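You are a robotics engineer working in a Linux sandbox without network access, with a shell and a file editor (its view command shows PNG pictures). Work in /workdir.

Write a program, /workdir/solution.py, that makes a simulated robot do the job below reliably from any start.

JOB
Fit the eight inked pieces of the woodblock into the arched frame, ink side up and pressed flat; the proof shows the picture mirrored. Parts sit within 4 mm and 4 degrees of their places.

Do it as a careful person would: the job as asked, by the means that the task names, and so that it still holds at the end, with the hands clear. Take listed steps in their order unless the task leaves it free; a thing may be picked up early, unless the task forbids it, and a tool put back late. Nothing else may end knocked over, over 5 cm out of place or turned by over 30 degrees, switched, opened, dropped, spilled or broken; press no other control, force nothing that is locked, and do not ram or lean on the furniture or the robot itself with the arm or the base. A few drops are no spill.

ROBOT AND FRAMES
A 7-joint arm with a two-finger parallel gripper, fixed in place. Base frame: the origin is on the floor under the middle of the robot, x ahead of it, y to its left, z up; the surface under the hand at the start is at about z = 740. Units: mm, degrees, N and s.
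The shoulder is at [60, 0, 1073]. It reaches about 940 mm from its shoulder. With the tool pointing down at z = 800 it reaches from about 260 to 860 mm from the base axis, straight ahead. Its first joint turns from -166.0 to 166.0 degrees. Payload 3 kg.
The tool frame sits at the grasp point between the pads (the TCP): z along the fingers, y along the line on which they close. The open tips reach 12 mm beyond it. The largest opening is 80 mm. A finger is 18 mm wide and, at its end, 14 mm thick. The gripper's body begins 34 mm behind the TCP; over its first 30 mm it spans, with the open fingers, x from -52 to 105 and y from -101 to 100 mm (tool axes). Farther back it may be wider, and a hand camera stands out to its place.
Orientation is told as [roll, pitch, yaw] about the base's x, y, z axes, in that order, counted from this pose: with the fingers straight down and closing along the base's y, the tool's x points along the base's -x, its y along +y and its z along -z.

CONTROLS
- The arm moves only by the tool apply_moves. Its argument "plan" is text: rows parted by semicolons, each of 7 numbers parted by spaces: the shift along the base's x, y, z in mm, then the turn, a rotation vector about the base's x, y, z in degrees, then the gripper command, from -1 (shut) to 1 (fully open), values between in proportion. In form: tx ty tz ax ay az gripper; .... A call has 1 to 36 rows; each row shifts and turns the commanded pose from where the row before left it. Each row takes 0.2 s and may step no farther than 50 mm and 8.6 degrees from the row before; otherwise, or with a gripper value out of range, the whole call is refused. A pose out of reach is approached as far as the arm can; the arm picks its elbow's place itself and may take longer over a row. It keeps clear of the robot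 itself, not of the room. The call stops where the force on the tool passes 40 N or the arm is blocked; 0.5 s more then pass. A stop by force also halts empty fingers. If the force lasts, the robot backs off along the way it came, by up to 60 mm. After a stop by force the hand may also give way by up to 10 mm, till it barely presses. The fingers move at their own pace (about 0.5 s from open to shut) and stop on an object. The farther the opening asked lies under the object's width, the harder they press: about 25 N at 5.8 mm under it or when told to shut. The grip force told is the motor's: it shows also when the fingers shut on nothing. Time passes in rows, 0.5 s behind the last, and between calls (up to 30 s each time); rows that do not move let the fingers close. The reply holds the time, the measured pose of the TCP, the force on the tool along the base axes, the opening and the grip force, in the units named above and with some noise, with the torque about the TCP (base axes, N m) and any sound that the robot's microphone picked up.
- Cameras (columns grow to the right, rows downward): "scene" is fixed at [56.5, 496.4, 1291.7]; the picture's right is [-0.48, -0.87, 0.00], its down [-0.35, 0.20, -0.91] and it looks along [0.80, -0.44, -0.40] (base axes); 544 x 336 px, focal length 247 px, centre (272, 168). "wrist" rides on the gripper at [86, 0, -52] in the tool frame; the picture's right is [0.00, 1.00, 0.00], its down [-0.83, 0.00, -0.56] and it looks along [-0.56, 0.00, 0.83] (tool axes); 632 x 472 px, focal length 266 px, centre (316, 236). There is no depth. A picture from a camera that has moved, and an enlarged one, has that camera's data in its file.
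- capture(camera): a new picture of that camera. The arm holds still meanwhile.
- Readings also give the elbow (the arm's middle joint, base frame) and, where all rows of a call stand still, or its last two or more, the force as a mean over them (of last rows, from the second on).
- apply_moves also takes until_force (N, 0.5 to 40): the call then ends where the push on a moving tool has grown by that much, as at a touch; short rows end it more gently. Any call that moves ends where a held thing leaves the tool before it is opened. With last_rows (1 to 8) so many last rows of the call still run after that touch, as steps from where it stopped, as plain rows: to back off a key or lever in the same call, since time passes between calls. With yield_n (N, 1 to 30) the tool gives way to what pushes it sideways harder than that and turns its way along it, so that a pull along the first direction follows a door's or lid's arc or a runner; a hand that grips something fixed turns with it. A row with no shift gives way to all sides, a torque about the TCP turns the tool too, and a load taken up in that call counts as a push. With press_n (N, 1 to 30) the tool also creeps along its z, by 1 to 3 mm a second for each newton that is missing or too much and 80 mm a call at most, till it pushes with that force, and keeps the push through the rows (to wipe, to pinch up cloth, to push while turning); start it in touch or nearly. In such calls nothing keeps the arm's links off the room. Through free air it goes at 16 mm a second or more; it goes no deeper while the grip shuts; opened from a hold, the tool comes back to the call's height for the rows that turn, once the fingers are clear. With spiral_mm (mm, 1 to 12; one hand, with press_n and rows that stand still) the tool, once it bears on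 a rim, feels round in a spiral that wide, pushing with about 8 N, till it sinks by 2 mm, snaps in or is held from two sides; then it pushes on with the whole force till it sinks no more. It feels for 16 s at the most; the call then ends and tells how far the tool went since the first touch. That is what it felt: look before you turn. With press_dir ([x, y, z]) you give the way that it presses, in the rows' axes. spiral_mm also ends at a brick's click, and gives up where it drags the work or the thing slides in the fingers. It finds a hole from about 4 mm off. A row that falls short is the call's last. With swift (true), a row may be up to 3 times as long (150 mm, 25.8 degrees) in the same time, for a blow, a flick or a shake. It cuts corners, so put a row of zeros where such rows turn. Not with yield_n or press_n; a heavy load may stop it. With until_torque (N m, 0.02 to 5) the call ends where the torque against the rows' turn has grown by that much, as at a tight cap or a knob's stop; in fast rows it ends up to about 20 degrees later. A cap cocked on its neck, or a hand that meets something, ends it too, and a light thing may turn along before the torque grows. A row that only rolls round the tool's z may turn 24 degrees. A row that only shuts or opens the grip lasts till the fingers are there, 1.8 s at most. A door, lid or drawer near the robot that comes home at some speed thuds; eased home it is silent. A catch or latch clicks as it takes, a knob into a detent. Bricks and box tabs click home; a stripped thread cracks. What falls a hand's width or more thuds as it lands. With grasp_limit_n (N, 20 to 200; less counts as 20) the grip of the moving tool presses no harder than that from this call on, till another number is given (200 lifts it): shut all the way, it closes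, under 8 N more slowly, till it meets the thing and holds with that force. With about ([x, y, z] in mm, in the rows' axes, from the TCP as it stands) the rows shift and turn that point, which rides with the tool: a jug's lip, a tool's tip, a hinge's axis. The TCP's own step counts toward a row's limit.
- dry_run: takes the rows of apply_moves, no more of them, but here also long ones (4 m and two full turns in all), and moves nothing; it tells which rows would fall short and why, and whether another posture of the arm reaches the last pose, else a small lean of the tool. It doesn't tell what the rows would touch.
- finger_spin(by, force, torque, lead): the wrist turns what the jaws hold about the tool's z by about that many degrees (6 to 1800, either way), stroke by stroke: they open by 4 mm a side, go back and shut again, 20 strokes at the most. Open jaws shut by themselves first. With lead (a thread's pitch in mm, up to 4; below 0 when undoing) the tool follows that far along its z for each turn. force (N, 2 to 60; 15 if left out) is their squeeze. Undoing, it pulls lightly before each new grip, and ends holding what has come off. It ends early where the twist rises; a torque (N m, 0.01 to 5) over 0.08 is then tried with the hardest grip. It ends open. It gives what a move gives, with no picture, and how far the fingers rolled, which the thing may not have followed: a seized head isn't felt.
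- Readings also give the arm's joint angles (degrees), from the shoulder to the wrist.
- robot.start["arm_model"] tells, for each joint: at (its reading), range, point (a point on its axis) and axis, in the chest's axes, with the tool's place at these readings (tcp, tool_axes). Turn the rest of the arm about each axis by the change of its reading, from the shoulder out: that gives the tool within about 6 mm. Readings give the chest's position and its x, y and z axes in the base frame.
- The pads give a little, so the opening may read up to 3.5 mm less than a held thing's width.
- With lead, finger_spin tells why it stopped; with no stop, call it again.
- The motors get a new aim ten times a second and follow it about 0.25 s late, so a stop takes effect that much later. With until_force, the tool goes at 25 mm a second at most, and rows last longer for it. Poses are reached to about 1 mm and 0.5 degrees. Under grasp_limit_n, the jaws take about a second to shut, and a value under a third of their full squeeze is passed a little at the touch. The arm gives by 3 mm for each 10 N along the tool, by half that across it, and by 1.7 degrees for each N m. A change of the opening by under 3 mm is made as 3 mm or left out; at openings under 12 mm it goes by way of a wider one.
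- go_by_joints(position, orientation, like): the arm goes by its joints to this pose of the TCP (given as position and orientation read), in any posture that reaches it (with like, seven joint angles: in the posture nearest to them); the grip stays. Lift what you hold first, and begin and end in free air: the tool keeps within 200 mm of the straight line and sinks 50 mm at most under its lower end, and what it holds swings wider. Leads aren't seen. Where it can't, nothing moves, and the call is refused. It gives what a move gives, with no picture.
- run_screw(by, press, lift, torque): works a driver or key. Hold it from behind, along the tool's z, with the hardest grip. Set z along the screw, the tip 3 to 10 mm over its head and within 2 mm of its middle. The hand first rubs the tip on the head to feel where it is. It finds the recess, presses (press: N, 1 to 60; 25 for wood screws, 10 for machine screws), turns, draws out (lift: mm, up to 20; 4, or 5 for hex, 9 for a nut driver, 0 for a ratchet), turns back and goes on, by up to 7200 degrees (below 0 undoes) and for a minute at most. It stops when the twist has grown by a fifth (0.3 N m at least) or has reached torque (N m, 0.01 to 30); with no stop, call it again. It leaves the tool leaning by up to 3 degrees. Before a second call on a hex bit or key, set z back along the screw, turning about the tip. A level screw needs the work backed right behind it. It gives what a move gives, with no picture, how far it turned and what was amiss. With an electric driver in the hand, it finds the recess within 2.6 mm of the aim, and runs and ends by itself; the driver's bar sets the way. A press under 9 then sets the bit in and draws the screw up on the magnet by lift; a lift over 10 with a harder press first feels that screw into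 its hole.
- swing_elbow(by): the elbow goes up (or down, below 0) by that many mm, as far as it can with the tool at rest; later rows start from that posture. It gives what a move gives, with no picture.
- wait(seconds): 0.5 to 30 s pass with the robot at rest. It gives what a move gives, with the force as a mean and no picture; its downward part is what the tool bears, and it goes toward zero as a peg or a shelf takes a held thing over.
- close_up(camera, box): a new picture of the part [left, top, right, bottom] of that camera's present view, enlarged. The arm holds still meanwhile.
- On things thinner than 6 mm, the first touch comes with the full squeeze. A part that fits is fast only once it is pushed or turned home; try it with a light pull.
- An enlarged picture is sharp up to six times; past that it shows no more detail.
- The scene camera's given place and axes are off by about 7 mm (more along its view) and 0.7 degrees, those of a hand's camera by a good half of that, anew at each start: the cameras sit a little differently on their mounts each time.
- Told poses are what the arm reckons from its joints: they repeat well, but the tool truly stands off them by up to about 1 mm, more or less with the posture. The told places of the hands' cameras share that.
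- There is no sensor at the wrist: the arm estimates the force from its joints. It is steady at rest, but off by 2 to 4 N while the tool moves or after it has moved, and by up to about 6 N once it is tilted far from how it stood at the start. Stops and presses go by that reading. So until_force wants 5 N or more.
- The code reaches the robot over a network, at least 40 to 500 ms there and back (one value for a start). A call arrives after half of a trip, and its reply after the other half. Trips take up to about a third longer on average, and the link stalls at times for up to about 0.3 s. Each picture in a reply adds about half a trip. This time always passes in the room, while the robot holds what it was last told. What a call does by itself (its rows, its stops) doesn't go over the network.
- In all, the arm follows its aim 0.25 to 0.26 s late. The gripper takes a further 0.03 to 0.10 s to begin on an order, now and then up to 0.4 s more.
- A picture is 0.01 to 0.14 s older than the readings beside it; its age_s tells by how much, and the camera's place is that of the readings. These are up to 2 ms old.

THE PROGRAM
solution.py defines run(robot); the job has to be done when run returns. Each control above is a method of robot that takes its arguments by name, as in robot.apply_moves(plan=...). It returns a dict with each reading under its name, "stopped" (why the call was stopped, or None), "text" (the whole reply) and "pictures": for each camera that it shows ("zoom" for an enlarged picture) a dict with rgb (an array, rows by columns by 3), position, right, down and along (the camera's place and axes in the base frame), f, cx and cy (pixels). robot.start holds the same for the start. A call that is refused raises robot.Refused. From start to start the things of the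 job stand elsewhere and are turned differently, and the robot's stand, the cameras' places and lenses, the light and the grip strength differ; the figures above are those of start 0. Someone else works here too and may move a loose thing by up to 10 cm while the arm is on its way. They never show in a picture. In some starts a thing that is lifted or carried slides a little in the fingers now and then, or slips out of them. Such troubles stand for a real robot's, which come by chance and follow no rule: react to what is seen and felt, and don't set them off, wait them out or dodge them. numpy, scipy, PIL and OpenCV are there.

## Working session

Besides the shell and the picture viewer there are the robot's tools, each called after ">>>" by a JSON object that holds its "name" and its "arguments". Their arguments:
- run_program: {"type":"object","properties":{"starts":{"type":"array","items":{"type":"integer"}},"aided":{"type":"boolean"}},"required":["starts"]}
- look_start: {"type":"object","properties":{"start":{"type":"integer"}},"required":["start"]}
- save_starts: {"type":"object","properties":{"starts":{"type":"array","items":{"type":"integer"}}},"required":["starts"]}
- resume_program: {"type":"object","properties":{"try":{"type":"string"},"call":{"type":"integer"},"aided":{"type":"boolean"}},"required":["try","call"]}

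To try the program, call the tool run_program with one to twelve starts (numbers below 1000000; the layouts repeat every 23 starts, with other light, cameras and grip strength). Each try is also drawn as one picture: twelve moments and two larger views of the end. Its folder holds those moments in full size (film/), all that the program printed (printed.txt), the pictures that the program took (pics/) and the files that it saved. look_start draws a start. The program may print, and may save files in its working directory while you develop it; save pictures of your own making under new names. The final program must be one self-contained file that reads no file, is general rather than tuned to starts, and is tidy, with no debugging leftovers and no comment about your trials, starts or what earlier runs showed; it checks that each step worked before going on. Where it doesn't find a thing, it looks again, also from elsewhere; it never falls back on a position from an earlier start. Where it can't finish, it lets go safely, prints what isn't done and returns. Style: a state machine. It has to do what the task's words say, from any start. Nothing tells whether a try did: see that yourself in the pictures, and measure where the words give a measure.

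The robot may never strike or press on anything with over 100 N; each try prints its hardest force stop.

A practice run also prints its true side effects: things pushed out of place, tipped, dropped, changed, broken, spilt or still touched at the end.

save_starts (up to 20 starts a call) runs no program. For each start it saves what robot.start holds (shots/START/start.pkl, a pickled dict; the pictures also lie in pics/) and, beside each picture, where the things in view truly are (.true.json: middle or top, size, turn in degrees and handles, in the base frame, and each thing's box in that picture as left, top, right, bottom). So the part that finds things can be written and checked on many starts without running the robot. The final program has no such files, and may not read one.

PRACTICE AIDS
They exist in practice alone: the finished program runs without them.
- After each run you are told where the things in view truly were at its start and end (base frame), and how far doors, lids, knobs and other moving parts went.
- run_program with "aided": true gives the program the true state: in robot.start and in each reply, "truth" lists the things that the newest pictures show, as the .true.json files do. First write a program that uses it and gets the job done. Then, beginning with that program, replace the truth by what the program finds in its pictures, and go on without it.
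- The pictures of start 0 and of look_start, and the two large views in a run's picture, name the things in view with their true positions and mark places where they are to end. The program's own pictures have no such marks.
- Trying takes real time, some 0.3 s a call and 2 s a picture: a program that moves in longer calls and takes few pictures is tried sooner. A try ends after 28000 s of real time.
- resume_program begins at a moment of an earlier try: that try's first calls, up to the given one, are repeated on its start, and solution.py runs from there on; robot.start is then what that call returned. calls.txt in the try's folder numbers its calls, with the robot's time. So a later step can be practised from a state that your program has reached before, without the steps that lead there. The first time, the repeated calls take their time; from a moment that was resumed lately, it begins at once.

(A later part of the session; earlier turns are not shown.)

```bash
cd /workdir && cat src/p6_job.py
```

```text
# --------------------------------------------------------------------- the job

WORK_LEVEL = 770.0      # about where things are first looked for
APPROACH = 70.0         # the first look before a grasp is taken from this far back,
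LAST_LOOK = 18.0        # and the last from this far
HOVER = THICKNESS + 5   # a piece is lined up this far over its place
ENTERED = THICKNESS - 6     # from here down, its neighbours' walls guide it
RELEASE = 9.0           # the jaws open by this much to let it go
LIGHT, FIRM = 7.0, 18.0     # the forces of a touch and of a press
NUDGES = 3              # how often a piece is nudged to make room for others
TRIES = 20              # how many steps may be begun for one piece
SEARCHES = 10           # how often the frame may be looked for while no piece goes in

# Lookouts as (radius, bearing from the frame's, twist of the hand).
LOOKOUTS = [*((600, bearing, 0) for bearing in (-30, 30, 0, -60, 60)),
            *((620, bearing, 150) for bearing in (40, 0, -40)),
            *((500, bearing, 70) for bearing in (-80, -40, 0, 40, 80))]


def miss_of(shape, pose, target):
    """How far a shape's outline lies beside that of a target pose, and how far above or below."""
    corners = at_height(shape.outline, 0)
    off = apply(pose, corners) - apply(target, corners)
    return np.linalg.norm(off[:, :2], axis=1).max(), abs(off[:, 2]).max()


def on_side(pose):
    return FALLEN <= tilt_of(pose) < 180 - FALLEN


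def hand_eye(sightings, frame):
    """The camera's mount and the frame's level pose that make (view, fit) pairs agree.

    The frame keeps its height. Gives both, and the mean disagreement that is left.
    """
    corners, mount = at_height(FRAME.outline, 0), sightings[0][0].mount
    seen = [apply(inverse(view.pose) @ found.pose, corners) for view, found in sightings]

    def poses(x):
        return mount @ stepped(np.eye(4), x[:6]), stepped(frame, np.r_[x[6:8], 0, 0, 0, x[8]])

    def misses(x):
        camera, place = poses(x)
        return np.ravel([apply(view.tool @ camera, points) - apply(place, corners)
                         for (view, _), points in zip(sightings, seen)])

    solution = optimize.least_squares(misses, np.zeros(9), loss="soft_l1", f_scale=0.4)
    return *poses(solution.x), abs(solution.fun).mean()


def press_points(shape):
    """Where to press a piece: its middle and, if it is long, near both ends."""
    spread, axes = np.linalg.eigh(moments_of(shape.outline)[2])
    grid = np.mgrid[-100:100:2, -50:50:2].reshape(2, -1).T
    grid = grid[signed_distance(shape.outline, grid) < -8]
    aims = np.outer([0, -1.2, 1.2] if shape.radius > 55 else [0], np.sqrt(spread[1]) * axes[:, 1])
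    return at_height([grid[np.linalg.norm(grid - aim, axis=1).argmin()] for aim in aims], 0)


class Scene:
    """What is known of the frame and the pieces."""

    def __init__(self, frame):
        self.frame = frame
        self.loose = {}         # the poses of the pieces that lie about
        self.placed = {}        # the poses of those at their places, in the frame's axes
        self.pressed = set()    # the placed ones that have been felt to lie flat
        self.nudges = Counter()

    @property
    def rim(self):
        return self.frame[2, 3]

    @property
    def board(self):
        return self.rim - FRAME_HEIGHT

    def home(self, name):
        return self.frame @ PIECES[name].home

    def pose(self, name):
        return self.frame @ self.placed[name] if name in self.placed else self.loose[name]

    def offset(self, name):
        return miss_of(PIECES[name], self.pose(name), self.home(name))[0]

    def missing(self):
        return [name for name in PIECES if name not in self.loose and name not in self.placed]

    def gap(self, name, pose, others):
        """How far a piece in a pose lies from other (name, pose) pieces, in plan; 1.5 at most."""
        outline = apply(pose, at_height(along_outline(PIECES[name].outline, 3)[0], 0))
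        return min([1.5] + [PIECES[other].plan_distance(apply(inverse(at), outline)[:, :2]).min()
                            for other, at in others if other != name])

    def seated(self, name):
        """Whether a piece is in, and leaves room for those that are to come."""
        to_come = [(other, self.home(other)) for other in PIECES if other not in self.placed]
        return (name in self.pressed and self.offset(name) < 3.3
                and (self.nudges[name] >= NUDGES or self.gap(name, self.pose(name), to_come) > -0.6))

    def entry(self, name):
        """The shift from a piece's place at which it best passes those that are in."""
        others = [(other, self.pose(other)) for other in self.placed]

        def merit(shift):
            pose = shifted(self.home(name), shift)
            return self.gap(name, pose, others) - 0.15 * np.linalg.norm(shift)

        return max(np.mgrid[-1.5:2:0.5, -1.5:2:0.5, :1].reshape(3, -1).T, key=merit)

    def urgency(self, name):
        """First come the placed pieces that nothing lies on, then the loose ones in the frame."""
        if name in self.placed:
            over = apply(self.pose(name), press_points(PIECES[name]) + 17 * UP)
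            return 3 if room_for(over, self.solids(but=self.placed)) > 15 else 1
        if name in self.loose:
            corners = apply(inverse(self.frame) @ self.loose[name], PIECES[name].corners)
            return 2 * (signed_distance(FRAME.hole, corners[:, :2]).min() < 5)
        return 0

    def forget(self, name):
        self.loose.pop(name, None)
        self.placed.pop(name, None)
        self.pressed.discard(name)

    def note(self, name, pose):
        """Takes a piece's pose as that of a placed or of a loose one."""
        self.forget(name)
        beside, above = miss_of(PIECES[name], pose, self.home(name))
        if beside < 4 and above < 14 or beside < 10 and above < 3:
            self.placed[name] = inverse(self.frame) @ pose
        else:
            self.loose[name] = pose

    def solids(self, but=()):
        return [(FRAME, self.frame)] + [(PIECES[name], self.pose(name))
                                        for name in (*self.placed, *self.loose) if name not in but]

    def refit_frame(self, view, along_with=(), held=()):
        """Brings the frame's pose up to date from a view; tells whether the view shows it.

        Some placed pieces may be fitted along with it, as one rigid group. Its close-set
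        edges are easily taken for each other, so several fits compete.
        """
        parts = alone(FRAME) + [(PIECES[name], self.placed[name]) for name in along_with]
        others = [*self.solids(but=along_with)[1:], *held]
        starts = ((0, 0, 3), (-2.5, 0, 3), (2.5, 0, 3), (0, -2.5, 3), (0, 2.5, 3), (0, 0, 12))
        found = max((fit(parts, self.frame @ pose_of([x, y, 0]), view, LEVEL, slack, others,
                         anchor=self.frame) for x, y, slack in starts), key=lambda f: f.support)
        if found.good(0.55 if distance(found.pose, self.frame)[0] < 3 else 0.85, 0.1):
            self.frame = levelled(found.pose, self.rim)
            return True
        return bool(along_with) and self.refit_frame(view, (), held)

    def refind(self, name, view):
        """A piece's pose in a view, where it was last seen or near there; None if it is gone."""
        before, others = self.pose(name), self.solids(but=[name])
        found = best_fit(alone(PIECES[name]), before, view, others)
        if found.good(0.8):
            return found.pose
        pose = recognise(name, view, before[:3, 3], 40, others)
        if pose is None:
            return found.pose if believable(found) else None
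        return pose if abs(view.facing(pose)) > EDGE_ON else None

    def remeasure(self, name, view):
        """Brings a placed piece up to date; one that was felt to lie flat is hardly doubted."""
        shape, top, others = PIECES[name], self.home(name)[2, 3], self.solids(but=[name])
        before = levelled(self.pose(name), top)
        if judge(alone(shape), before, view, others).seen < 0.65:
            return
        flat = best_fit(alone(shape), before, view, others, LEVEL)
        inked = Chart(view, before[:3, 3], shape.radius + 40).share(name, shape, flat.pose) > 0.3
        if inked and flat.good(0.4 if name in self.pressed else 0.75):
            self.placed[name] = inverse(self.frame) @ levelled(flat.pose, top)
        elif not (inked and name in self.pressed):
            pose = self.refind(name, view)
            if pose is not None:
                self.note(name, pose)
            elif not inked:
                self.forget(name)


class Job:
    """The state machine. Each state is a method that returns the next one, or None to end."""

    def __init__(self, robot):
        self.arm = Arm(robot)
        self.scene = Scene(pose_of(self.arm.place_at(560, 0, WORK_LEVEL)))
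        pinches = {name: pinches_of(shape) for name, shape in PIECES.items()}
        self.grasps = {name: grasps_of(pinches[name]) for name in PIECES}
        self.back_grasps = {name: back_grasps_of(PIECES[name], pinches[name]) for name in PIECES}
        self.tries = dict.fromkeys(PIECES, 0)
        self.presses = dict.fromkeys(PIECES, 0)
        self.calibrated = self.checked = False
        self.searches = self.looks = self.jams = 0
        self.name = self.grasp = None
        self.held = None        # the pose of the piece in the fingers, in the tool's axes
        self.origin = None      # the pose in which that piece lay
        self.hint = None        # where to begin looking for missing pieces

    def run(self):
        state = self.find_frame
        for _ in range(1000):
            try:
                state = state()
            except Interrupted as reason:
                print(f"A move ended early: {reason}")
                state = self.recover
            if state is None:
                break
        self.finish()

    @property
    def shape(self):
        return PIECES[self.name]

    @property
    def home(self):
        return self.scene.home(self.name)

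    def held_solids(self):
        return [] if self.held is None else [(self.shape, self.arm.tool @ self.held)]

    # ---- moves that several states use

    def travel(self, goal):
        """Takes the tool to a pose, over everything that is known and no higher than that."""
        top = max(self.scene.rim + 15, *(heights_of(*solid).max() for solid in self.scene.solids()))
        points = np.vstack([PALM_POINTS, (0, 0, FINGER_TIP + 10)])
        if self.held is not None:
            points = np.vstack([points, apply(self.held, self.shape.corners)])
        hang = max(-(points @ tool[2, :3]).min() for tool in (self.arm.tool, goal))
        self.arm.travel(goal, top + 12 + hang)

    def touch(self, place, over=THICKNESS + 2, under=5.0):
        """Feels for a place with the shut fingers, from over it to under it; tells if they bear."""
        arm = self.arm
        arm.jaws = 0.0
        self.travel(pose_of(place + (FINGER_TIP + over) * UP, hand_rotation(arm.polar(place)[1])))
        return arm.feel(-(over + under) * UP, LIGHT) > 1

    def lookouts(self, first):
        """A round of (place, distance, twist, pitch) lookouts that begins over a place."""
        arm, middle = self.arm, self.arm.polar(self.scene.frame[:3, 3])[1]
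        radius, bearing = arm.polar(first)
        return [(arm.place_at(radius, np.clip(middle + offset, -120, 120), self.scene.rim - 4),
                 400 if self.held is None else 300, twist, 20)
                for radius, offset, twist in [(min(radius, 640), bearing - middle, 0), *LOOKOUTS]]

    def side_lookouts(self, pose):
        """The lookouts that face a piece that stands on its side."""
        arm, place = self.arm, pose[:3, 3]
        twist = np.degrees(np.arctan2(pose[1, 2], pose[0, 2])) - arm.polar(place)[1]
        both = [(place, 300, twist + flip, 0) for flip in (180, 0)]
        return [lookout for lookout in both if arm.reaches(arm.viewpoint(*lookout))]

    def chart_from(self, lookout):
        self.travel(self.arm.viewpoint(*lookout))
        return Chart(self.arm.look(), lookout[0], 520)

    # ---- states: finding the frame and the pieces

    def find_frame(self):
        scene = self.scene
        self.searches += 1
        for lookout in self.lookouts(scene.frame[:3, 3]) if self.searches <= SEARCHES else ():
            chart = self.chart_from(lookout)
            for _, guess in chart.guesses("frame", [np.eye(4)])[:1]:
                inside = [(PIECES[name], levelled(guess, scene.rim) @ pose)
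                          for name, pose in scene.placed.items()]
                pose = recognise("frame", chart.view, guess[:3, 3], 20, inside + self.held_solids())
                if pose is None or tilt_of(pose) > 6:
                    continue
                scene.frame = levelled(pose, scene.rim if self.calibrated else pose[2, 3])
                if not self.calibrated:
                    return self.feel_floor
                return self.check if self.held is None else self.carry
        print("The frame was not found.")
        return None

    def feel_floor(self):
        """Learns the frame's height by touch."""
        frame = self.scene.frame
        touched = self.touch(frame[:3, 3] - POCKET_DEPTH * UP, over=30, under=30)
        floor = self.arm.tool[2, 3] - FINGER_TIP
        self.arm.rise(40)
        self.arm.jaws = FULL_OPENING
        if not touched:
            return self.find_frame
        self.scene.frame = levelled(frame, floor + POCKET_DEPTH)
        return self.calibrate

    def calibrate(self):
        """Learns how the camera sits on the hand, from views all round the frame."""
        frame, mount, error, views = self.scene.frame, self.arm.mount, np.inf, []
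        for twist, pitch in ((0, 34), (-75, 0), (90, 0), (170, 0)):
            self.travel(self.arm.viewpoint(frame[:3, 3], 230, twist, pitch))
            views.append(self.arm.look())
        for slack in (12, 5, 2):
            fits = [fit(alone(FRAME), frame, view, FREE, slack) for view in views]
            sightings = [(view, found) for view, found in zip(views, fits) if found.good()]
            if len(sightings) >= 3:
                mount, frame, error = hand_eye(sightings, frame)
                for view in views:
                    view.mount = mount
        if error > 0.6:
            return self.find_frame
        self.scene.frame, self.arm.mount, self.calibrated = frame, mount, True
        return self.find_pieces

    def find_pieces(self):
        """Looks for the missing pieces by their ink, and after a while by their bare wood too."""
        scene, hint, self.hint = self.scene, self.hint, None
        self.arm.jaws = FULL_OPENING
        lookouts = self.lookouts(scene.frame[:3, 3] if hint is None else hint)
        glimpsed, visits = set(), 0
        while lookouts and scene.missing():
            chart, visits = self.chart_from(lookouts.pop(0)), visits + 1
            searches = [(name, name) for name in scene.missing()]
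< truncated lines 322-396 >
...n np.inf
        solids = [*self.scene.solids(but=[self.name]), (self.shape, piece)]
        room = min(room_for(fingers, solids), room_for(palm, solids) - 4)
        if room < 1.5:
            return np.inf
        return 0.7 * max(0, 5 - room) + 0.1 * max(0, 25 - headroom)

    def plan_grasp(self, piece, keep=None):
        """The best grasp for the piece in a pose, or None; one may be kept if it will do."""
        grasps, upright = self.grasps[self.name], tilt_of(piece) < FALLEN
        if on_side(piece):
            grasps = face_grasps_of(self.shape, piece)
        elif not upright:
            grasps = self.back_grasps[self.name]

        def cost_of(grasp):
            cost = grasp.cost + self.taking_cost(grasp, piece)
            if upright and cost < np.inf:
                cost += self.placing_cost(grasp.hold, grasp.width)
            return cost

        best, least = None, np.inf
        if keep is not None and cost_of(keep) < np.inf:
            best, least = keep, cost_of(keep) - 2
        for grasp in sorted(grasps, key=lambda grasp: grasp.cost):
            if grasp.cost >= least:
                break
            cost = cost_of(grasp)
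            if cost < least:
                best, least = grasp, cost
        return best

    # ---- states: picking up

    def approach(self):
        """Goes over the piece and looks how it lies."""
        arm, before = self.arm, self.scene.loose[self.name]
        grasp = self.grasp = self.plan_grasp(before, keep=self.grasp)
        arm.jaws = FULL_OPENING
        self.travel(arm.viewpoint(before[:3, 3], 190) if grasp is None
                    else backed_off(before @ grasp.hold, APPROACH))
        pose = self.scene.refind(self.name, arm.look())
        if pose is None:
            return self.lose_sight(before[:3, 3])
        self.scene.loose[self.name] = pose
        self.looks += 1
        if distance(before, pose)[1] > FALLEN or self.looks > 5:
            return self.choose
        if distance(before, pose)[0] > 20 or self.plan_grasp(pose, keep=grasp) is not grasp:
            return self.approach
        return self.drag if grasp is None else self.close_in

    def close_in(self):
        """Brings the open fingers just over the piece, and looks whether it is still there."""
        arm, before = self.arm, self.scene.loose[self.name]
        goal, others = backed_off(before @ self.grasp.hold, LAST_LOOK), self.scene.solids([self.name])
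        arm.jaws = self.grasp.opening
        arm.settle(goal)
        found = best_fit(alone(self.shape), before, arm.look(), others, NEAR)
        if max(distance(arm.tool, goal)) > 2.5:
            self.grasp.cost += 5
        elif found.good(0.6, 0.15) and miss_of(self.shape, found.pose, before)[0] < 3:
            return self.take
        arm.follow(backed_off(arm.tool, APPROACH - LAST_LOOK))
        return self.approach

    def take(self):
        arm, grasp = self.arm, self.grasp
        self.origin = self.scene.loose.pop(self.name)
        if arm.feel(LAST_LOOK * arm.tool[:3, 2], force=8, pace=2) < 3.5:
            arm.set_jaws(0)
            if abs(arm.opening + 1 - grasp.width) < 4:
                self.held = inverse(grasp.hold)
                self.presses[self.name] = self.scene.nudges[self.name] = 0
                arm.rise(30)
                return self.carry if tilt_of(self.origin) < FALLEN else self.set_aside
            arm.set_jaws(grasp.opening)
        grasp.cost += 2
        arm.follow(backed_off(arm.tool, APPROACH))
        return self.lose_sight(self.origin[:3, 3])

    # ---- states: putting in

    def refit_held(self, view):
        """Measures how the piece lies in the fingers; tells whether it can be put in like that."""
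        found = best_fit(alone(self.shape), view.tool @ self.held, view, give=NEAR)
        if found.good(0.78):
            self.held = inverse(view.tool) @ found.pose
            return self.placing_cost(inverse(self.held), self.arm.opening) < np.inf
        return False

    def tool_for(self, shift):
        """The tool's pose that holds the piece this far from its place."""
        return shifted(self.home, shift) @ inverse(self.held)

    def carry(self):
        if not self.refit_held(self.arm.look()):
            return self.put_back
        self.travel(self.tool_for((HOVER + 10) * UP))
        self.looks = 0
        return self.align

    def align(self):
        """Measures piece and block in one picture, and brings the piece over its gap."""
        view = self.arm.look()
        self.looks += 1
        if not self.refit_held(view) or self.looks > 8:
            return self.put_back
        if not self.scene.refit_frame(view, sorted(self.scene.pressed), self.held_solids()):
            self.jams += 1
            return self.find_frame if self.jams < 3 else self.put_back
        shift = self.scene.entry(self.name) + HOVER * UP
        beside, above = miss_of(self.shape, view.tool @ self.held, shifted(self.home, shift))
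        if above < 2 and beside < 0.4 + 0.2 * self.looks:
            return self.lower
        self.arm.settle(self.tool_for(shift))
        return self.align

    def lower(self):
        """Lets the piece in among the others, then toward its place while the fingers have room."""
        arm, start = self.arm, self.arm.tool
        drop = self.drop_of(self.tool_for(0), arm.opening + RELEASE)
        for goal in (shifted(start, (ENTERED - HOVER) * UP), self.tool_for(drop * UP)):
            if all(arm.feel((goal - arm.tool)[:3, 3], force) > 2.5 for force in (LIGHT, 2 * LIGHT)):
                self.jams += 1
                self.looks = 0
                self.scene.nudges.clear()
                arm.rise(start[2, 3] - arm.tool[2, 3], pace=8)
                return self.align if self.jams < 3 else self.put_back
        return self.let_go

    def let_go(self):
        arm = self.arm
        arm.set_jaws(arm.opening + RELEASE)
        self.held = None
        self.scene.note(self.name, self.home)
        arm.rise(25, pace=10)
        return self.check

    def check(self):
        """Looks at the whole block and measures the pieces that have been put in."""
        arm, scene = self.arm, self.scene
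        arm.jaws = FULL_OPENING
        self.travel(arm.viewpoint(scene.frame[:3, 3], 190))
        view = arm.look()
        if not scene.refit_frame(view):
            return self.find_frame
        for name in reversed(list(scene.placed)):
            scene.remeasure(name, view)
        self.checked = True
        return self.choose

    def press(self):
        """Presses the piece down and feels whether it lies flat; if it won't, it is taken out."""
        scene, pose, top = self.scene, self.scene.pose(self.name), self.home[2, 3]
        self.presses[self.name] += 1
        flat = True
        for place in sorted(apply(pose, press_points(self.shape)), key=lambda place: -place[2]):
            if self.touch(place):
                self.arm.bear_down(FIRM)
            flat &= abs(self.arm.tool[2, 3] - FINGER_TIP - top) < 1.5
            self.arm.rise(12)
        if flat:
            scene.placed[self.name] = inverse(scene.frame) @ levelled(pose, top)
            scene.pressed.add(self.name)
            self.presses[self.name] = self.searches = 0
            return self.choose if scene.seated(self.name) else self.check
        if self.presses[self.name] < 3:
            return self.check
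        scene.forget(self.name)
        scene.loose[self.name] = pose
        return self.choose

    # ---- states: pieces that lie badly

    def slide(self, place, move, beyond=0.0):
        """Bears on the top of a piece at a place, and draws it along by a level move."""
        arm = self.arm
        if self.touch(place, under=THICKNESS):
            end = move @ arm.tool
            way = unit(end[:3, 3] - arm.tool[:3, 3])
            arm.follow(shifted(end, beyond * way), pace=3, press_n=LIGHT)
        arm.rise(20)

    def nudge(self):
        """Slides a piece that lies a little beside its place toward it."""
        pose, points = self.scene.pose(self.name), press_points(self.shape)
        worst = np.linalg.norm(apply(pose - self.home, points), axis=1).argmax()
        self.scene.nudges[self.name] += 1
        self.slide(apply(pose, points[worst]), self.home @ inverse(pose), beyond=1.0)
        return self.check

    def free_moves(self, poses, way, lengths):
        """Level moves after which the piece is free in some poses, and can be taken in the last.

        The shortest and those most nearly along a way come first.
        """
        others, moves = self.scene.solids(but=[self.name]), []
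        outline = along_outline(self.shape.outline, 8)[0]
        outline = np.vstack([at_height(outline, z) for z in (-2, 2 - THICKNESS)])
        for length, veer, spin in itertools.product(lengths, range(-135, 181, 45),
                                                    (0, -45, 45, -90, 90)):
            step = np.r_[length * turn(UP, veer) @ way, spin * UP]
            move = stepped(poses[0], step) @ inverse(poses[0])
            room = room_for(np.vstack([apply(move @ pose, outline) for pose in poses]), others)
            place = (move @ poses[-1])[:3, 3]
            near = np.linalg.norm(place - self.scene.frame[:3, 3]) < 480
            if room > 4 and near and 400 < self.arm.polar(place)[0] < 780:
                moves.append((length + 0.2 * abs(veer) + 0.3 * abs(spin) - 3 * min(room, 20), move))
        for _, move in sorted(moves, key=lambda entry: entry[0])[:60]:
            grasp = self.plan_grasp(move @ poses[-1])
            if grasp is not None and grasp.cost < LAST_RESORT:
                yield move

    def grounded(self, piece):
        """The pose in which the piece would come to rest if it stood on the board."""
        piece = resting(self.shape, piece)
        return shifted(piece, (self.scene.board - heights_of(self.shape, piece).min()) * UP)

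    def drag(self):
        """Slides a piece that the fingers can't take to where they can."""
        piece = self.scene.loose[self.name]
        landing = self.grounded(piece)
        if self.scene.urgency(self.name):
            landing = shifted(landing, (FRAME_HEIGHT - POCKET_DEPTH) * UP)
        slope = piece[:3, :3] @ landing[2, :3]
        way = slope if slope[2] < 0.985 else self.arm.shoulder - piece[:3, 3]
        move = next(self.free_moves([landing], unit(way * (1, 1, 0)), (30, 60, 90)), None)
        if move is None:
            self.tries[self.name] += 7
            return self.choose
        middle = apply(piece, press_points(self.shape)[0] - THICKNESS / 2 * UP)
        self.slide(np.r_[middle[:2], heights_of(self.shape, piece).max() - 5], move)
        return self.lose_sight((move @ piece)[:3, 3])

    def set_down(self, pose, opening=14.0):
        """Sets the held piece down about in a pose, by feel, and opens the fingers by so much."""
        arm, board = self.arm, self.scene.board
        self.travel(shifted(pose, 18 * UP) @ inverse(self.held))
        foot = heights_of(self.shape, arm.tool @ self.held).min()
        palm = apply(arm.tool, PALM_POINTS)[:, 2].min()
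        arm.feel(-min(foot - board + 18, palm - board - 3) * UP, force=6, pace=2)
        pose, self.held = arm.tool @ self.held, None
        arm.set_jaws(arm.opening + opening)
        return pose

    def put_back(self):
        """Returns the held piece to where it lay, to take it afresh."""
        self.grasp.cost += 2
        pose = self.set_down(self.origin)
        self.arm.rise(40)
        return self.lose_sight(pose[:3, 3])

    def set_aside(self):
        """Sets a fallen piece down, tipped toward its next side, to come to rest where it lay."""
        arm, grasp, level = self.arm, self.grasp, resting(self.shape, self.origin)
        way = level[:3, :3] @ grasp.way
        landing = shifted(landing_of(self.shape, self.origin, grasp), self.scene.board * UP)
        fallen = self.grounded(tipped(self.shape, landing, way, 90 - grasp.tip))
        back = apply(self.origin - fallen, -THICKNESS / 2 * UP) * (1, 1, 0)
        landing, fallen = shifted(landing, back), shifted(fallen, back)
        # Where it lay askew, or would not go over before, the ground is uneven.
        tries, askew = self.tries[self.name], distance(self.origin, level)[1] > 2.5
        lengths = (50, 90, 140, 190) if askew or tries > 4 else (0, 50, 90, 140, 190)
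        for move in self.free_moves([landing, fallen], turn(UP, 100 * tries)[:, 0], lengths):
            if self.taking_cost(grasp, move @ landing) < np.inf:
                break
        else:
            return self.put_back
        self.origin = self.set_down(move @ landing, 5 if grasp.tip == PRE_TIP else 14)
        if grasp.tip == PRE_TIP:
            return self.push_over
        arm.follow(backed_off(arm.tool, 50), pace=10)
        return self.lose_sight(self.origin[:3, 3])

    def push_over(self):
        """Leads the top of the piece over its lower edge with one finger, till it falls."""
        arm, piece, grasp = self.arm, self.origin, self.grasp
        forward = piece[:3, :3] @ grasp.way
        way, start = unit(forward * (1, 1, 0)), arm.tool
        edge = min(apply(piece, self.shape.corners), key=lambda corner: corner[2])
        fingertip = apply(start, FINGER_TIP * UP) - forward * arm.opening / 2
        contact = apply(inverse(piece), fingertip + forward * (arm.opening - grasp.width) / 2)
        path = []
        for angle in range(0, 60, 6):
            pose = tipped(self.shape, piece, way, angle)
            path.append(shifted(start, apply(pose, contact) - fingertip + way * angle / 12))
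            if angle > 12 and (apply(pose, -THICKNESS / 2 * UP) - edge) @ way > 6:
                break
        arm.follow(*path, pace=3)
        arm.set_jaws(FULL_OPENING / 2)
        arm.rise(50, pace=10)
        return self.lose_sight(edge)

    # ---- states: trouble and the end

    def recover(self):
        """Goes on after a move that ended early."""
        arm = self.arm
        if self.held is not None and arm.opening > self.grasp.width - 8:
            self.jams += 1
            if self.jams < 4:
                return self.put_back
        self.held = None
        arm.set_jaws(FULL_OPENING)
        arm.rise(50)
        return self.lose_sight(arm.tool[:3, 3]) if self.calibrated else self.find_frame

    def finish(self):
        """Lets go, takes the hand away and tells how the job stands."""
        try:
            if self.held is not None:
                self.set_down(self.origin)
            self.arm.set_jaws(FULL_OPENING)
            self.arm.rise(max(0.0, self.scene.rim + 180 - self.arm.tool[2, 3]), pace=30)
        except Interrupted as reason:
            print(f"The hand could not be taken away: {reason}")
        undone = [name for name in PIECES if not self.scene.seated(name)]
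        print("Not seated: " + ", ".join(undone) if undone else "All eight pieces are seated.")


def run(robot):
    Job(robot).run()
```

```bash
cd /workdir && sed -n 315,400p src/p6_job.py; cat src/p4_arm.py
```

```text
        scene, hint, self.hint = self.scene, self.hint, None
        self.arm.jaws = FULL_OPENING
        lookouts = self.lookouts(scene.frame[:3, 3] if hint is None else hint)
        glimpsed, visits = set(), 0
        while lookouts and scene.missing():
            chart, visits = self.chart_from(lookouts.pop(0)), visits + 1
            searches = [(name, name) for name in scene.missing()]
            searches += [(name, WOOD) for name in scene.missing()
                         if visits > 3 or name == self.name or name in glimpsed]
            for name, colour in searches:
                pose = self.spot(name, chart, colour) if name in scene.missing() else None
                if pose is not None and abs(chart.view.facing(pose)) > EDGE_ON:
                    scene.note(name, pose)
                elif pose is not None and name not in glimpsed:
                    glimpsed.add(name)
                    lookouts[:0] = self.side_lookouts(pose)
        for name in scene.missing():
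            self.tries[name] += TRIES // 2
        return self.check

    def spot(self, name, chart, colour):
        """Looks closer at a chart's patches of a colour; gives the piece's pose if one is it."""
        shape, known = PIECES[name], self.scene.solids()
        places = chart.patches(colour, shape, known)
        for place in [place for place in places if 230 < self.arm.polar(place)[0] < 940][:3]:
            view = self.arm.look_closer(chart.view, place, shape.radius + 35)
            pose = recognise(name, view, place, 25, known)
            if pose is not None and -35 < pose[2, 3] - self.scene.rim < 70:
                return pose
        return None

    def lose_sight(self, place):
        """Goes on to look for all loose pieces anew, first at a place."""
        self.scene.loose.clear()
        self.hint = place
        return self.find_pieces

    def choose(self):
        """Picks the next step: first to finish what lies in the frame, then to fetch more."""
        scene = self.scene
        undone = [name for name in PIECES if not scene.seated(name) and self.tries[name] < TRIES]
        if not undone:
            return None if self.checked else self.check
        self.name = min(undone, key=lambda name: (self.tries[name] // 8, -scene.urgency(name)))
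        self.tries[self.name] += 1
        self.grasp, self.looks, self.jams, self.checked = None, 0, 0, False
        if self.arm.wound_up:
            self.travel(self.arm.viewpoint(*self.lookouts(scene.frame[:3, 3])[0]))
            self.arm.unwind()
        if self.name in scene.placed:
            return self.nudge if self.name in scene.pressed else self.press
        return self.approach if self.name in scene.loose else self.find_pieces

    # ---- choosing a grasp

    def drop_of(self, tool, opening):
        """How far over this pose the tool must stay for the fingers to clear the block."""
        points, drop = apply(tool, finger_points(opening)), 0.0
        for solid, pose in self.scene.solids(but=[self.name, *self.scene.loose]):
            local = apply(inverse(pose), points)
            over = solid.plan_distance(local[:, :2]) < 1.5
            drop = max(drop, (0.8 - local[over, 2]).max(initial=0))
        return drop

    def placing_cost(self, hold, width):
        """What speaks against putting the piece in with this hold; infinite if it can't be."""
        tool = self.home @ hold
        headroom = apply(tool, PALM_POINTS)[:, 2].min() - self.home[2, 3]
        if not self.arm.reaches(shifted(tool, HOVER * UP)) or headroom < HEADROOM:
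            return np.inf
        return 0.1 * max(0, 25 - headroom) + 0.15 * self.drop_of(tool, width + 8)

    def taking_cost(self, grasp, piece):
        """What speaks against taking the piece like this; infinite if it can't be."""
        tool = piece @ grasp.hold
        if not (self.arm.reaches(tool) and self.arm.reaches(backed_off(tool, APPROACH))):
            return np.inf
        fingers, palm = apply(tool, finger_points(grasp.opening)), apply(tool, PALM_POINTS)
        ground = min(self.scene.board, heights_of(self.shape, piece).min())
        headroom = palm[:, 2].min() - self.scene.board
        if fingers[:, 2].min() < ground + 2 or headroom < HEADROOM:
            return np.inf
        solids = [*self.scene.solids(but=[self.name]), (self.shape, piece)]
        room = min(room_for(fingers, solids), room_for(palm, solids) - 4)
        if room < 1.5:
            return np.inf
# --------------------------------------------------------------------- the arm

DOWN = np.diag([-1.0, 1.0, -1.0])       # the tool's axes at orientation 0, 0, 0
FULL_OPENING = 80.0
SMALLEST_STEP = np.array([1, 1, 1, 0.5, 0.5, 0.5])
WRIST_RANGE = (-104.0, 192.0)           # of the hand's heading, counted from straight outward
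WRIST_BACK, WRIST_OFFSET, WRIST_REACH = 207.0, 88.0, 712.0


class Interrupted(Exception):
    """A move ended early: the hand met something, or lost what it held."""


def hand_rotation(heading, pitch=0.0):
    return turn(UP, heading) @ turn((0, 1, 0), pitch) @ DOWN


def backed_off(tool, by):
    return shifted(tool, -by * tool[:3, 2])


class Arm:
    """Moves the tool to poses, works the jaws and takes pictures."""

    def __init__(self, robot):
        start, camera = robot.start, robot.start["pictures"]["wrist"]
        self.robot, self.reading, self.jaws = robot, start, FULL_OPENING
        self.shoulder = np.add(start["chest position"], start["arm_model"]["point"][0])
        axes = np.column_stack([camera[axis] for axis in ("right", "down", "along")])
        axes = Rotation.from_matrix(axes).as_matrix()
        self.mount = inverse(self.tool) @ pose_of(camera["position"], axes)

    @property
    def tool(self):
        spin = Rotation.from_euler("xyz", self.reading["orientation"], degrees=True)
        return pose_of(self.reading["position"], spin.as_matrix() @ DOWN)

    @property
    def opening(self):
        return self.reading["gripper_width"]

    def polar(self, place):
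        """Distance and bearing of a place from the shoulder, in plan."""
        x, y = place[:2] - self.shoulder[:2]
        return np.hypot(x, y), np.degrees(np.arctan2(y, x))

    def place_at(self, radius, bearing, z):
        return np.r_[self.shoulder[:2] + turn(UP, bearing)[:2, 0] * radius, z]

    def reaches(self, tool):
        """Whether the wrist can be where this pose needs it, and can turn that far."""
        x, y, z = apply(inverse(tool), self.shoulder)
        stretch = np.hypot(np.hypot(x, y) - WRIST_OFFSET, z + WRIST_BACK)
        twist = wrapped(np.degrees(np.arctan2(y, x)), WRIST_RANGE[0])
        return stretch < WRIST_REACH and twist < WRIST_RANGE[1]

    def send(self, steps, **options):
        """Runs rows of steps; tells why they were stopped, if they were."""
        jaws = 2 * self.jaws / FULL_OPENING - 1
        rows = [" ".join(f"{value:.3f}" for value in (*step, jaws)) for step in steps]
        for first in range(0, len(rows), 36):
            self.reading = self.robot.apply_moves(plan="; ".join(rows[first:first + 36]), **options)
            if self.reading["stopped"]:
                break
        return self.reading["stopped"]

    def follow(self, *poses, pace=40.0, **options):
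        """Goes straight from pose to pose, by pace mm a row at most, and comes to rest."""
        steps, path = [], [self.tool, *poses]
        for a, b in zip(path, path[1:]):
            mm, degrees = distance(a, b)
            count = int(max(mm / pace, degrees / min(pace, 8.4))) + 1
            steps += [step_between(a, b) / count] * count
        stopped = self.send([*steps, np.zeros(6)], **options)
        if stopped:
            raise Interrupted(stopped)

    def rise(self, by, pace=15.0):
        self.follow(shifted(self.tool, by * UP), pace=pace)

    def travel(self, goal, height):
        """Goes round the base, not below a height, turning the hand the way its wrist can."""
        ends = []
        for pose in (self.tool, goal):
            radius, bearing = self.polar(pose[:3, 3])
            upright = pose[:3, :3] @ DOWN
            heading = bearing + wrapped(heading_of(upright) - bearing, np.mean(WRIST_RANGE) - 180)
            lean = Rotation.from_matrix(upright @ turn(UP, -heading)).as_rotvec(degrees=True)
            ends.append(np.r_[radius, bearing, max(pose[2, 3], height), heading, lean])
        change = ends[1] - ends[0]
        change[1] *= np.radians(max(ends[0][0], ends[1][0]))
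        count = int(max(np.linalg.norm(change[:3]) / 38, np.linalg.norm(change[3:]) / 8))
        path = [stepped(pose_of(self.place_at(*way[:3]), hand_rotation(way[3])),
                        np.r_[0, 0, 0, way[4:]]) for way in np.linspace(*ends, count + 2)]
        self.follow(*path, goal)

    @property
    def wound_up(self):
        """Whether the upper arm has turned far about itself, as it may near the base."""
        return abs(self.reading["joint angles"][2]) > 70

    def unwind(self):
        """Takes up the posture with the upper arm straight; the tool stays where it is."""
        like = list(self.reading["joint angles"])
        like[:3], like[4] = (self.polar(self.tool[:3, 3])[1], 10, 0), 0
        try:
            self.reading = self.robot.go_by_joints(position=self.reading["position"], like=like,
                                                   orientation=self.reading["orientation"])
        except self.robot.Refused as reason:
            print(f"The arm keeps its posture: {reason}")

    def settle(self, goal):
        """Gets as near to a pose as the arm's smallest steps allow."""
        self.follow(goal, pace=15)
        for _ in range(3):
            step = np.round(step_between(self.tool, goal) / SMALLEST_STEP * 0.9) * SMALLEST_STEP
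            if not step.any():
                break
            self.follow(stepped(self.tool, step))

    def feel(self, shift, force, pace=1.0):
        """Shifts the tool slowly till it meets a force; gives the length that is left."""
        goal = self.tool[:3, 3] + shift
        count = max(1, round(np.linalg.norm(shift) / pace))
        self.send([np.r_[shift, 0, 0, 0] / count] * count, until_force=force)
        return (goal - self.tool[:3, 3]) @ unit(shift)

    def bear_down(self, force):
        """Presses along the tool, which is in touch, with a force."""
        self.send([np.zeros(6)] * 4, press_n=force)

    def set_jaws(self, opening):
        self.jaws = float(np.clip(opening, 0, FULL_OPENING))
        self.send([np.zeros(6)] * 3)

    def viewpoint(self, target, away, twist=0.0, pitch=25.0):
        """The tool's pose that aims the camera at a target; it leans outward if it must."""
        for lean in np.arange(pitch, -40, -10):
            rotation = hand_rotation(self.polar(target)[1] + twist, lean)
            tool = pose_of(target - rotation @ apply(self.mount, away * UP), rotation)
            if twist or self.reaches(tool):
                break
        return tool

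    def look(self):
        picture = self.robot.capture(camera="wrist")["pictures"]["wrist"]
        return View(picture, self.tool, self.mount, self.opening)

    def look_closer(self, view, target, radius):
        """Enlarges the part of the present view that lies round a target."""
        height = 2 * radius * view.f / apply(inverse(view.pose), target)[2]
        size = view.size * np.clip(height / view.size[1], 1 / 6, 1)
        corner = np.clip(view.project(target) - size / 2, 0, view.size - size)
        box = [int(edge) for edge in (*corner, *(corner + size))]
        picture = self.robot.close_up(camera="wrist", box=box)["pictures"]["zoom"]
        return View(picture, self.tool, self.mount, self.opening)
```

```bash
cd /workdir && cat src/p3_find.py src/p5_grasp.py
```

```text
# -------------------------------------------------------------- finding things

# Colours as log_colour gives them, less the colour of the bare table.
COLOURS = {
    "street": (-0.06, -0.17, -0.70), "gabled house": (0.78, -0.02, -0.40),
    "tree": (-0.53, 0.34, -0.40), "stepped house": (0.02, 0.50, 0.10),
    "low house": (0.28, -0.66, -0.30), "day sky": (-0.46, -0.59, -0.25),
    "evening sky": (0.30, -0.25, 0.15), "sun": (0.37, 0.42, -0.05),
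    "dark wood": (0.35, 0.20, -0.95), "light wood": (0.24, 0.12, -0.20),
}
WOOD = "wood"           # of the frame, and of the pieces' walls and backs
WALL, INK, BACK, FLOOR = 1, 2, 3, 4     # the parts of a sketch
FALLEN = 45.0           # a piece that leans more than this is not taken by its walls
EDGE_ON = 0.25          # seen more flatly than this, ink cannot be told from back
UPSIDE_DOWN = pose_of([0, 0, -THICKNESS], turn((1, 0, 0), 180))


def table_colour(view):
    colours = log_colour(view.rgb[::4, ::4]).reshape(-1, 3)
    woody = ((colours > (-0.02, 0.03, 4.0)) & (colours < (0.32, 0.45, 9.0))).all(1)
    return np.median(colours[woody], 0) if woody.mean() > 0.05 else np.array([0.14, 0.2, 4.9])


def colour_shares(rgb, table):
    """For each pixel, how likely it is to show each of the COLOURS."""
    colours = log_colour(rgb) - table
    spread = np.array([0.07, 0.07, 0.3], np.float32)
    scaled = (colours / spread).astype(np.float32)
    likeness = {}
    for name, colour in COLOURS.items():
        axis = np.array(colour, np.float32) / spread
        strength = np.clip(scaled @ axis / (axis @ axis), 0.65, 1.25)
        likeness[name] = np.exp(-0.5 * ((scaled - strength[..., None] * axis) ** 2).sum(-1))
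    # The street is as grey as a shadow; its light dashes tell it from one.
    light = colours[..., 2].astype(np.float32)
    ground = cv2.morphologyEx(light, cv2.MORPH_OPEN, np.ones((4, 4)))
    dashes = cv2.medianBlur(cv2.blur(light - ground, (3, 3)), 5)
    grey = np.exp(-0.5 * (((colours[..., :2] - (-0.02, -0.1)) / 0.09) ** 2).sum(-1))
    likeness["street"] = 5 * grey * np.clip(dashes / 0.06 - 0.7, 0, 1) * np.clip(-4 * ground, 0, 1)
    total = sum(likeness.values()) + np.exp(-0.5 * ((scaled * (1, 1, 0.5)) ** 2).sum(-1)) + 0.01
    # Where the red channel is burnt out, orange looks yellow.
    likeness["sun"] += likeness["stepped house"] * (rgb[..., 0] > 247)
    likeness[WOOD] = likeness.pop("dark wood") + likeness.pop("light wood")
    return {name: (value / total).astype(np.float32) for name, value in likeness.items()}


class Chart:
    """A view redrawn as a square map of a level round a centre, sorted by colours."""

    STEP = 1.5

    def __init__(self, view, centre, half):
        self.view, self.centre = view, np.asarray(centre, float)
        self.middle = int(half / self.STEP)
        ticks = np.arange(-self.middle, self.middle + 1) * self.STEP
        grid = np.dstack(np.meshgrid(ticks, ticks, 0.0)) + self.centre
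        blur = max(0.3, 0.35 * self.STEP * view.f / np.linalg.norm(self.centre - view.eye))
        rgb = view.sample(view.project(grid), cv2.GaussianBlur(view.rgb, (0, 0), blur))
        coarse = grid[::4, ::4]
        seen = view.sees(coarse.reshape(-1, 3)).reshape(coarse.shape[:2])
        self.seen = np.kron(seen, np.ones((4, 4), np.float32))[:len(ticks), :len(ticks)]
        self.shares = colour_shares(rgb, table_colour(view))

    def place_of(self, column, row):
        return self.centre + np.array([column - self.middle, row - self.middle, 0]) * self.STEP

    def unexplained(self, solids):
        """Where the chart is seen, and no known thing shows its wood."""
        known = np.zeros(self.seen.shape, bool)
        for solid in solids:
            known |= np.isin(self.sketch(*solid, self.middle), (WALL, BACK))
        return self.seen * ~ndimage.binary_dilation(known)

    def patches(self, colour, shape, solids):
        """The middles of a colour's patches that are about as big as the shape, best first."""
        seen = self.unexplained(solids) if colour == WOOD else self.seen
        mask = (self.shares[colour] * seen > 0.5).astype(np.uint8)
        mask = cv2.morphologyEx(mask, cv2.MORPH_CLOSE, np.ones((3, 3)))
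        labels, _ = ndimage.label(ndimage.binary_opening(mask, np.ones((5, 5))))
        wanted = np.linalg.eigvalsh(moments_of(shape.outline)[2])
        found = []
        for label, box in enumerate(ndimage.find_objects(labels), 1):
            _, middle, spread = moments_of(labels[box] == label)
            ratios = np.sqrt(np.linalg.eigvalsh(spread) / wanted) * self.STEP
            if 0.3 < ratios.min() and ratios.max() < 1.7 and 0.2 < ratios.prod() < 1.9:
                place = self.place_of(*middle + (box[1].start, box[0].start))
                found.append((abs(np.log(ratios)).sum(), place))
        return [place for _, place in sorted(found, key=lambda patch: patch[0])]

    def share(self, colour, shape, pose):
        """How much of the face that a piece would show in this pose has a colour."""
        face = np.isin(self.sketch(shape, pose, self.middle), (INK, BACK)) * self.seen
        return (face * self.shares[colour]).sum() / max(face.sum(), 1)

    def shows_face(self, name, pose):
        """Whether a piece shows its ink, or its back, as it would in this pose."""
        facing = self.view.facing(pose)
        ink, wood = (self.share(colour, PIECES[name], pose) for colour in (name, WOOD))
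        return abs(facing) < EDGE_ON or (ink > wood) == (facing > 0)

    def sketch(self, shape, pose, reach):
        """A map of the parts that the shape would show in this pose."""
        eye = self.view.eye

        def drawn(polygon, z):
            rays = apply(pose, at_height(polygon, z)) - eye
            points = (eye + rays * (self.centre[2] - eye[2]) / rays[:, 2:] - self.centre)[:, :2]
            return np.round(points / self.STEP + reach).astype(np.int32)

        top, bottom = drawn(shape.outline, 0), drawn(shape.outline, -shape.height)
        mask = np.zeros((2 * reach + 1,) * 2, np.uint8)
        for wall in np.stack([top, np.roll(top, 1, 0), np.roll(bottom, 1, 0), bottom], 1):
            cv2.fillConvexPoly(mask, wall, WALL)
        if shape.hole is not None:
            cv2.fillPoly(mask, [top], WALL)
            return cv2.fillPoly(mask, [drawn(shape.hole, -POCKET_DEPTH / 2)], FLOOR)
        if self.view.facing(pose) > 0:
            return cv2.fillPoly(mask, [top], INK)
        return cv2.fillPoly(mask, [bottom], BACK)

    def guesses(self, name, stances, solids=(), least=60.0):
        """The (score, pose) pairs, from stances at any heading, that best cover its colours."""
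        shape = SHAPES[name]
        reach = min(int((shape.radius + shape.height) / self.STEP), self.middle)
        wood = (2 * self.shares[WOOD] - 1) * self.unexplained(solids)
        layers = [(wood, np.float32([0, 1, 0, 1, -0.3]))]
        if name in PIECES:
            layers.append(((3 * self.shares[name] - 1) * self.seen, np.float32([0, 0, 1, 0, 0])))
        found, best = [], []
        for stance in stances:
            for heading in np.linspace(0, 360, int(shape.radius * 0.8), endpoint=False):
                pose = pose_of(self.centre, turn(UP, heading)) @ stance
                sketch = self.sketch(shape, pose, reach)
                scores = sum(cv2.matchTemplate(image, weights[sketch], cv2.TM_CCORR)
                             for image, weights in layers if weights[sketch].any())
                _, score, _, (column, row) = cv2.minMaxLoc(scores)
                shift = self.place_of(column + reach, row + reach) - self.centre
                found.append((score, shifted(pose, shift)))
        for score, pose in sorted(found, key=lambda guess: -guess[0]):
            least = max(least, 0.75 * score)
            if score >= least and all(distance(pose, other)[1] > 20 for _, other in best):
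                best.append((score, pose))
        return best[:max(5, 2 * len(stances) - 4)]


def side_stances_of(shape):
    """The ways in which a piece stands on its side, about a chart's centre."""
    hull = shape.outline[spatial.ConvexHull(shape.outline).vertices]
    return [pose_of([0, 0, a @ out - THICKNESS], [np.cross(UP, [*out, 0]), -UP, [*-out, 0]])
            for a, b, out in zip(hull, np.roll(hull, -1, 0), edge_normals(hull))
            if a @ (b - a) < 0 < b @ (b - a)]


def stances_of(shape):
    """The ways in which a thing can lie about a chart's centre, in groups, the likeliest first."""
    if shape is FRAME:
        return [[np.eye(4)]]
    leaning = [pose_of(rotation=turn((np.cos(a), np.sin(a), 0), 22))
               for a in np.radians(np.arange(0, 360, 60))]
    return [[np.eye(4)], leaning, [UPSIDE_DOWN, *side_stances_of(shape)],
            [pose @ UPSIDE_DOWN for pose in leaning]]


def overlaps(shape, pose, solids):
    """Whether a piece in this pose would lie well inside other things."""
    points = apply(pose, at_height(along_outline(shape.outline, 3)[0], -THICKNESS / 2))
    return any((solid.clearance(apply(inverse(at), points)) < -1).mean() > 0.25
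               for solid, at in solids)


def believable(found):
    """Whether a fit may be acted on; fallen pieces are more easily mistaken."""
    return found.good(0.7 if tilt_of(found.pose) < FALLEN else 0.8)


def recognise(name, view, near, spread, solids=()):
    """Finds the thing within spread mm of a place in a view; gives its pose, or None."""
    shape, parts = SHAPES[name], alone(SHAPES[name])
    chart = Chart(view, near, shape.radius + shape.height + spread)
    best, least = Fit(np.eye(4)), 60.0
    for stances in stances_of(shape):
        for score, pose in chart.guesses(name, stances, solids, least):
            least = max(least, 0.75 * score)
            found = fit(parts, pose, view, FREE, 4, solids)
            if 0.35 < found.match < 0.88:
                steady = fit(parts, pose, view, RESTING, 4, solids)
                found = best_of([found, *(best_fit(parts, start, view, solids)
                                          for start in (pose, best_of([found, steady]).pose))])
            if shape is FRAME or (found.seen > 0.6 and chart.shows_face(name, found.pose)
                                  and not overlaps(shape, found.pose, solids)):
                best = best_of([best, found])
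        if best.match > 0.85:
            break
    return best.pose if believable(best) else None
# ---------------------------------------------------------------------- grasps

JAW_ROOM = 6.0          # between each open finger and the piece
HEADROOM = 8.0          # between the palm and the board
PRE_TIP = 22.0          # a piece is tipped this far in the jaws before a finger pushes it over
LAST_RESORT = 40.0      # the cost of a grasp that only serves to move a piece aside
PALM_POINTS = np.array([(x, y, z) for x in np.linspace(-52, 105, 8) for z in (PALM, PALM - 30)
                        for y in np.linspace(-101, 101, 11) if x < 45 or abs(y) < 45])


@dataclass
class Grasp:
    hold: np.ndarray        # the tool's pose in the piece's axes
    width: float
    cost: float
    roll: float = 0.0       # the pads may meet the piece a little askew
    tip: float = 0.0        # a fallen piece is set down tipped by this angle,
    way: tuple = (0, 0, 0)  # along this one of its own directions

    def __post_init__(self):
        self.hold = self.hold @ pose_of(rotation=turn((1, 0, 0), self.roll))
        self.opening = min(self.width + 2 * JAW_ROOM + 0.3 * abs(self.roll), FULL_OPENING)


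def pinches_of(shape):
    """Where parallel pads hold an outline so that it neither turns nor squeezes out.

    Gives (cost, middle, heading, width) rows; the jaws close across the heading.
    """
    points, _ = along_outline(shape.outline, 0.25)
    headings, offsets = np.arange(-2, 182, 2), np.arange(-26, 27, 2)
    low, high = np.zeros((2, len(headings), len(offsets)))
    for i, heading in enumerate(headings):
        along, across = (points @ turn(UP, heading)[:2, :2]).T
        under = abs(along - offsets[:, None]) < FINGER_WIDTH / 2
        low[i], high[i] = np.where(under, across, 99).min(1), np.where(under, across, -99).max(1)
    width = high - low
    pinches = []
    for i, j in np.argwhere((width[1:-1, 1:-1] > 15) & (width[1:-1, 1:-1] < FULL_OPENING - 8)) + 1:
        slips = (width[i, j] - width[i, [j - 1, j + 1]].min()) / 2
        turns = (width[i, j] - width[[i - 1, i + 1], j].min()) / np.radians(2)
        steps = max(abs(np.diff(side[i, j - 1:j + 2])).max() for side in (low, high)) / 2
        if slips < 0.25 and turns < 3 and steps < 0.5:
            middle = turn(UP, headings[i])[:2, :2] @ (offsets[j], (low[i, j] + high[i, j]) / 2)
            cost = 0.15 * abs(offsets[j]) + 0.2 * turns + 8 * slips + 4 * steps + 0.02 * width[i, j]
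            pinches.append((cost, middle, headings[i], width[i, j]))
    chosen = []
    for pinch in sorted(pinches, key=lambda p: p[0]):
        if all(abs(wrapped(2 * (pinch[2] - other[2]))) > 20
               or np.linalg.norm(pinch[1] - other[1]) > 5 for other in chosen):
            chosen.append(pinch)
    return chosen


def hold_of(middle, heading, pitch, depth):
    """The tool's pose for a pinch that reaches so deep down the walls."""
    rotation = hand_rotation(heading, pitch)
    tips = np.r_[middle, 4 * abs(np.sin(np.radians(pitch))) - depth]
    return pose_of(tips - FINGER_TIP * rotation[:, 2], rotation)


def grasps_of(pinches):
    """The ways to take a piece by its walls from the ink side."""
    grasps = []
    for (cost, middle, heading, width), flip, pitch, roll, depth in itertools.product(
            pinches, (0, 180), range(-32, 33, 8), (0, -1, 1, -2, 2), (9, 6)):
        roll *= np.degrees(np.arctan(3 / width))
        cost += 0.15 * abs(pitch) + 0.02 * abs(roll) * width + (9 - depth)
        grasps.append(Grasp(hold_of(middle, heading + flip, pitch, depth), width, cost, roll))
    return grasps


def face_grasps_of(shape, pose):
    """The ways to take a piece that stands on its side: from above, by its two faces."""
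    up = unit(pose[2, :3] * (1, 1, 0))
    along = np.cross(up, UP)
    points = at_height(along_outline(shape.outline, 1)[0], 0)
    grasps = []
    for offset, side, pitch in itertools.product((0, -12, 12), (1, -1), (0, -20, 20)):
        top = (points @ up)[abs(points @ along - offset) < 5].max()
        tips = offset * along + (top - 9) * up - THICKNESS / 2 * UP
        rotation = np.column_stack([side * along, side * UP, -up]) @ turn((0, 1, 0), pitch)
        hold = pose_of(tips - FINGER_TIP * rotation[:, 2], rotation)
        roll = side * np.clip(90 - tilt_of(pose), -15, 15)
        grasps.append(Grasp(hold, THICKNESS, 0.1 * (abs(offset) + abs(pitch)), roll, PRE_TIP, -UP))
    return grasps


def back_grasps_of(shape, pinches):
    """The ways to take a piece that lies on its ink, and to stand it on a side.

    A narrow one is tipped along the jaws' line. A wide one is taken near one end, with
    the hand leaning, and stood on the other end.
    """
    feet = np.array([-stance[2, :3] for stance in side_stances_of(shape)])
    grasps = []
    for (cost, middle, heading, width), flip in itertools.product(pinches, (0, 180)):
        holds = {pitch: UPSIDE_DOWN @ hold_of(middle * (1, -1), flip - heading, pitch, 9)
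                 for pitch in (0, -26, -20, 36, 46)}
        grasps.append(Grasp(holds[0], width, cost + LAST_RESORT))
        across = holds[0][:3, 1]
        if np.ptp(shape.corners @ across) < 35:
            grasps += [Grasp(holds[0], width, cost + (shape.corners @ way).max(), 0, PRE_TIP, way)
                       for way in (across, -across)]
            continue
        for pitch, tip in ((-26, 86), (-20, 80), (36, 80), (46, 80), (46, 92)):
            way = unit(holds[pitch][:3, 2] * (1, 1, 0))
            grasp = Grasp(holds[pitch], width, 0.3 * cost + 0.2 * (92 - tip), 0, tip, way)
            fall = heights_of(shape, landing_of(shape, UPSIDE_DOWN, grasp)).min()
            grasp.cost += 0.5 * fall + 50 * (1 - (feet @ way).max())
            if grasp.cost < 15:
                grasps.append(grasp)
    return grasps


def resting(shape, pose):
    """The pose, turned by the least angle to one in which the piece rests on level ground."""
    ups = [UP, -UP, *(stance[2, :3] for stance in side_stances_of(shape))]
    up = pose[:3, :3] @ max(ups, key=pose[2, :3].dot)
    angle = np.degrees(np.arccos(min(up[2], 1)))
    return stepped(pose, np.r_[0, 0, 0, angle * unit(np.cross(up, UP))])


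def tipped(shape, pose, way, angle):
    """The pose after the piece has tipped along a way over its lowest edge."""
    corners = apply(pose, shape.corners)
    edge = corners[(corners @ (way - 30 * UP)).argmax()]
    return pose_of(edge, turn(np.cross(UP, way), angle)) @ shifted(pose, -edge)


def landing_of(shape, pose, grasp):
    """The pose, over the ground at z = 0, in which a fallen piece is let go of."""
    pose = resting(shape, pose)
    pose = tipped(shape, pose, pose[:3, :3] @ grasp.way, grasp.tip)
    palm = apply(pose @ grasp.hold, PALM_POINTS)[:, 2].min() - HEADROOM - 1
    return shifted(pose, -min(heights_of(shape, pose).min(), palm) * UP)


def finger_points(opening):
    """Points on the surface of both fingers, in the tool's axes."""
    section = [(0, 12), (7, 12), (14, 12), (0, 4), (15, 4), (17, -6), (27, -17), (37, -28)]
    return np.array([(x, side * (opening / 2 + y), z) for y, z in section for side in (-1, 1)
                     for x in np.linspace(-0.5, 0.5, 3) * FINGER_WIDTH])


def room_for(points, solids):
    """The least distance between the points and the solids."""
    return min([solid.clearance(apply(inverse(pose), points)).min() for solid, pose in solids
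                if np.linalg.norm(points - pose[:3, 3], axis=1).min() < solid.radius + 40],
               default=20.0)
```

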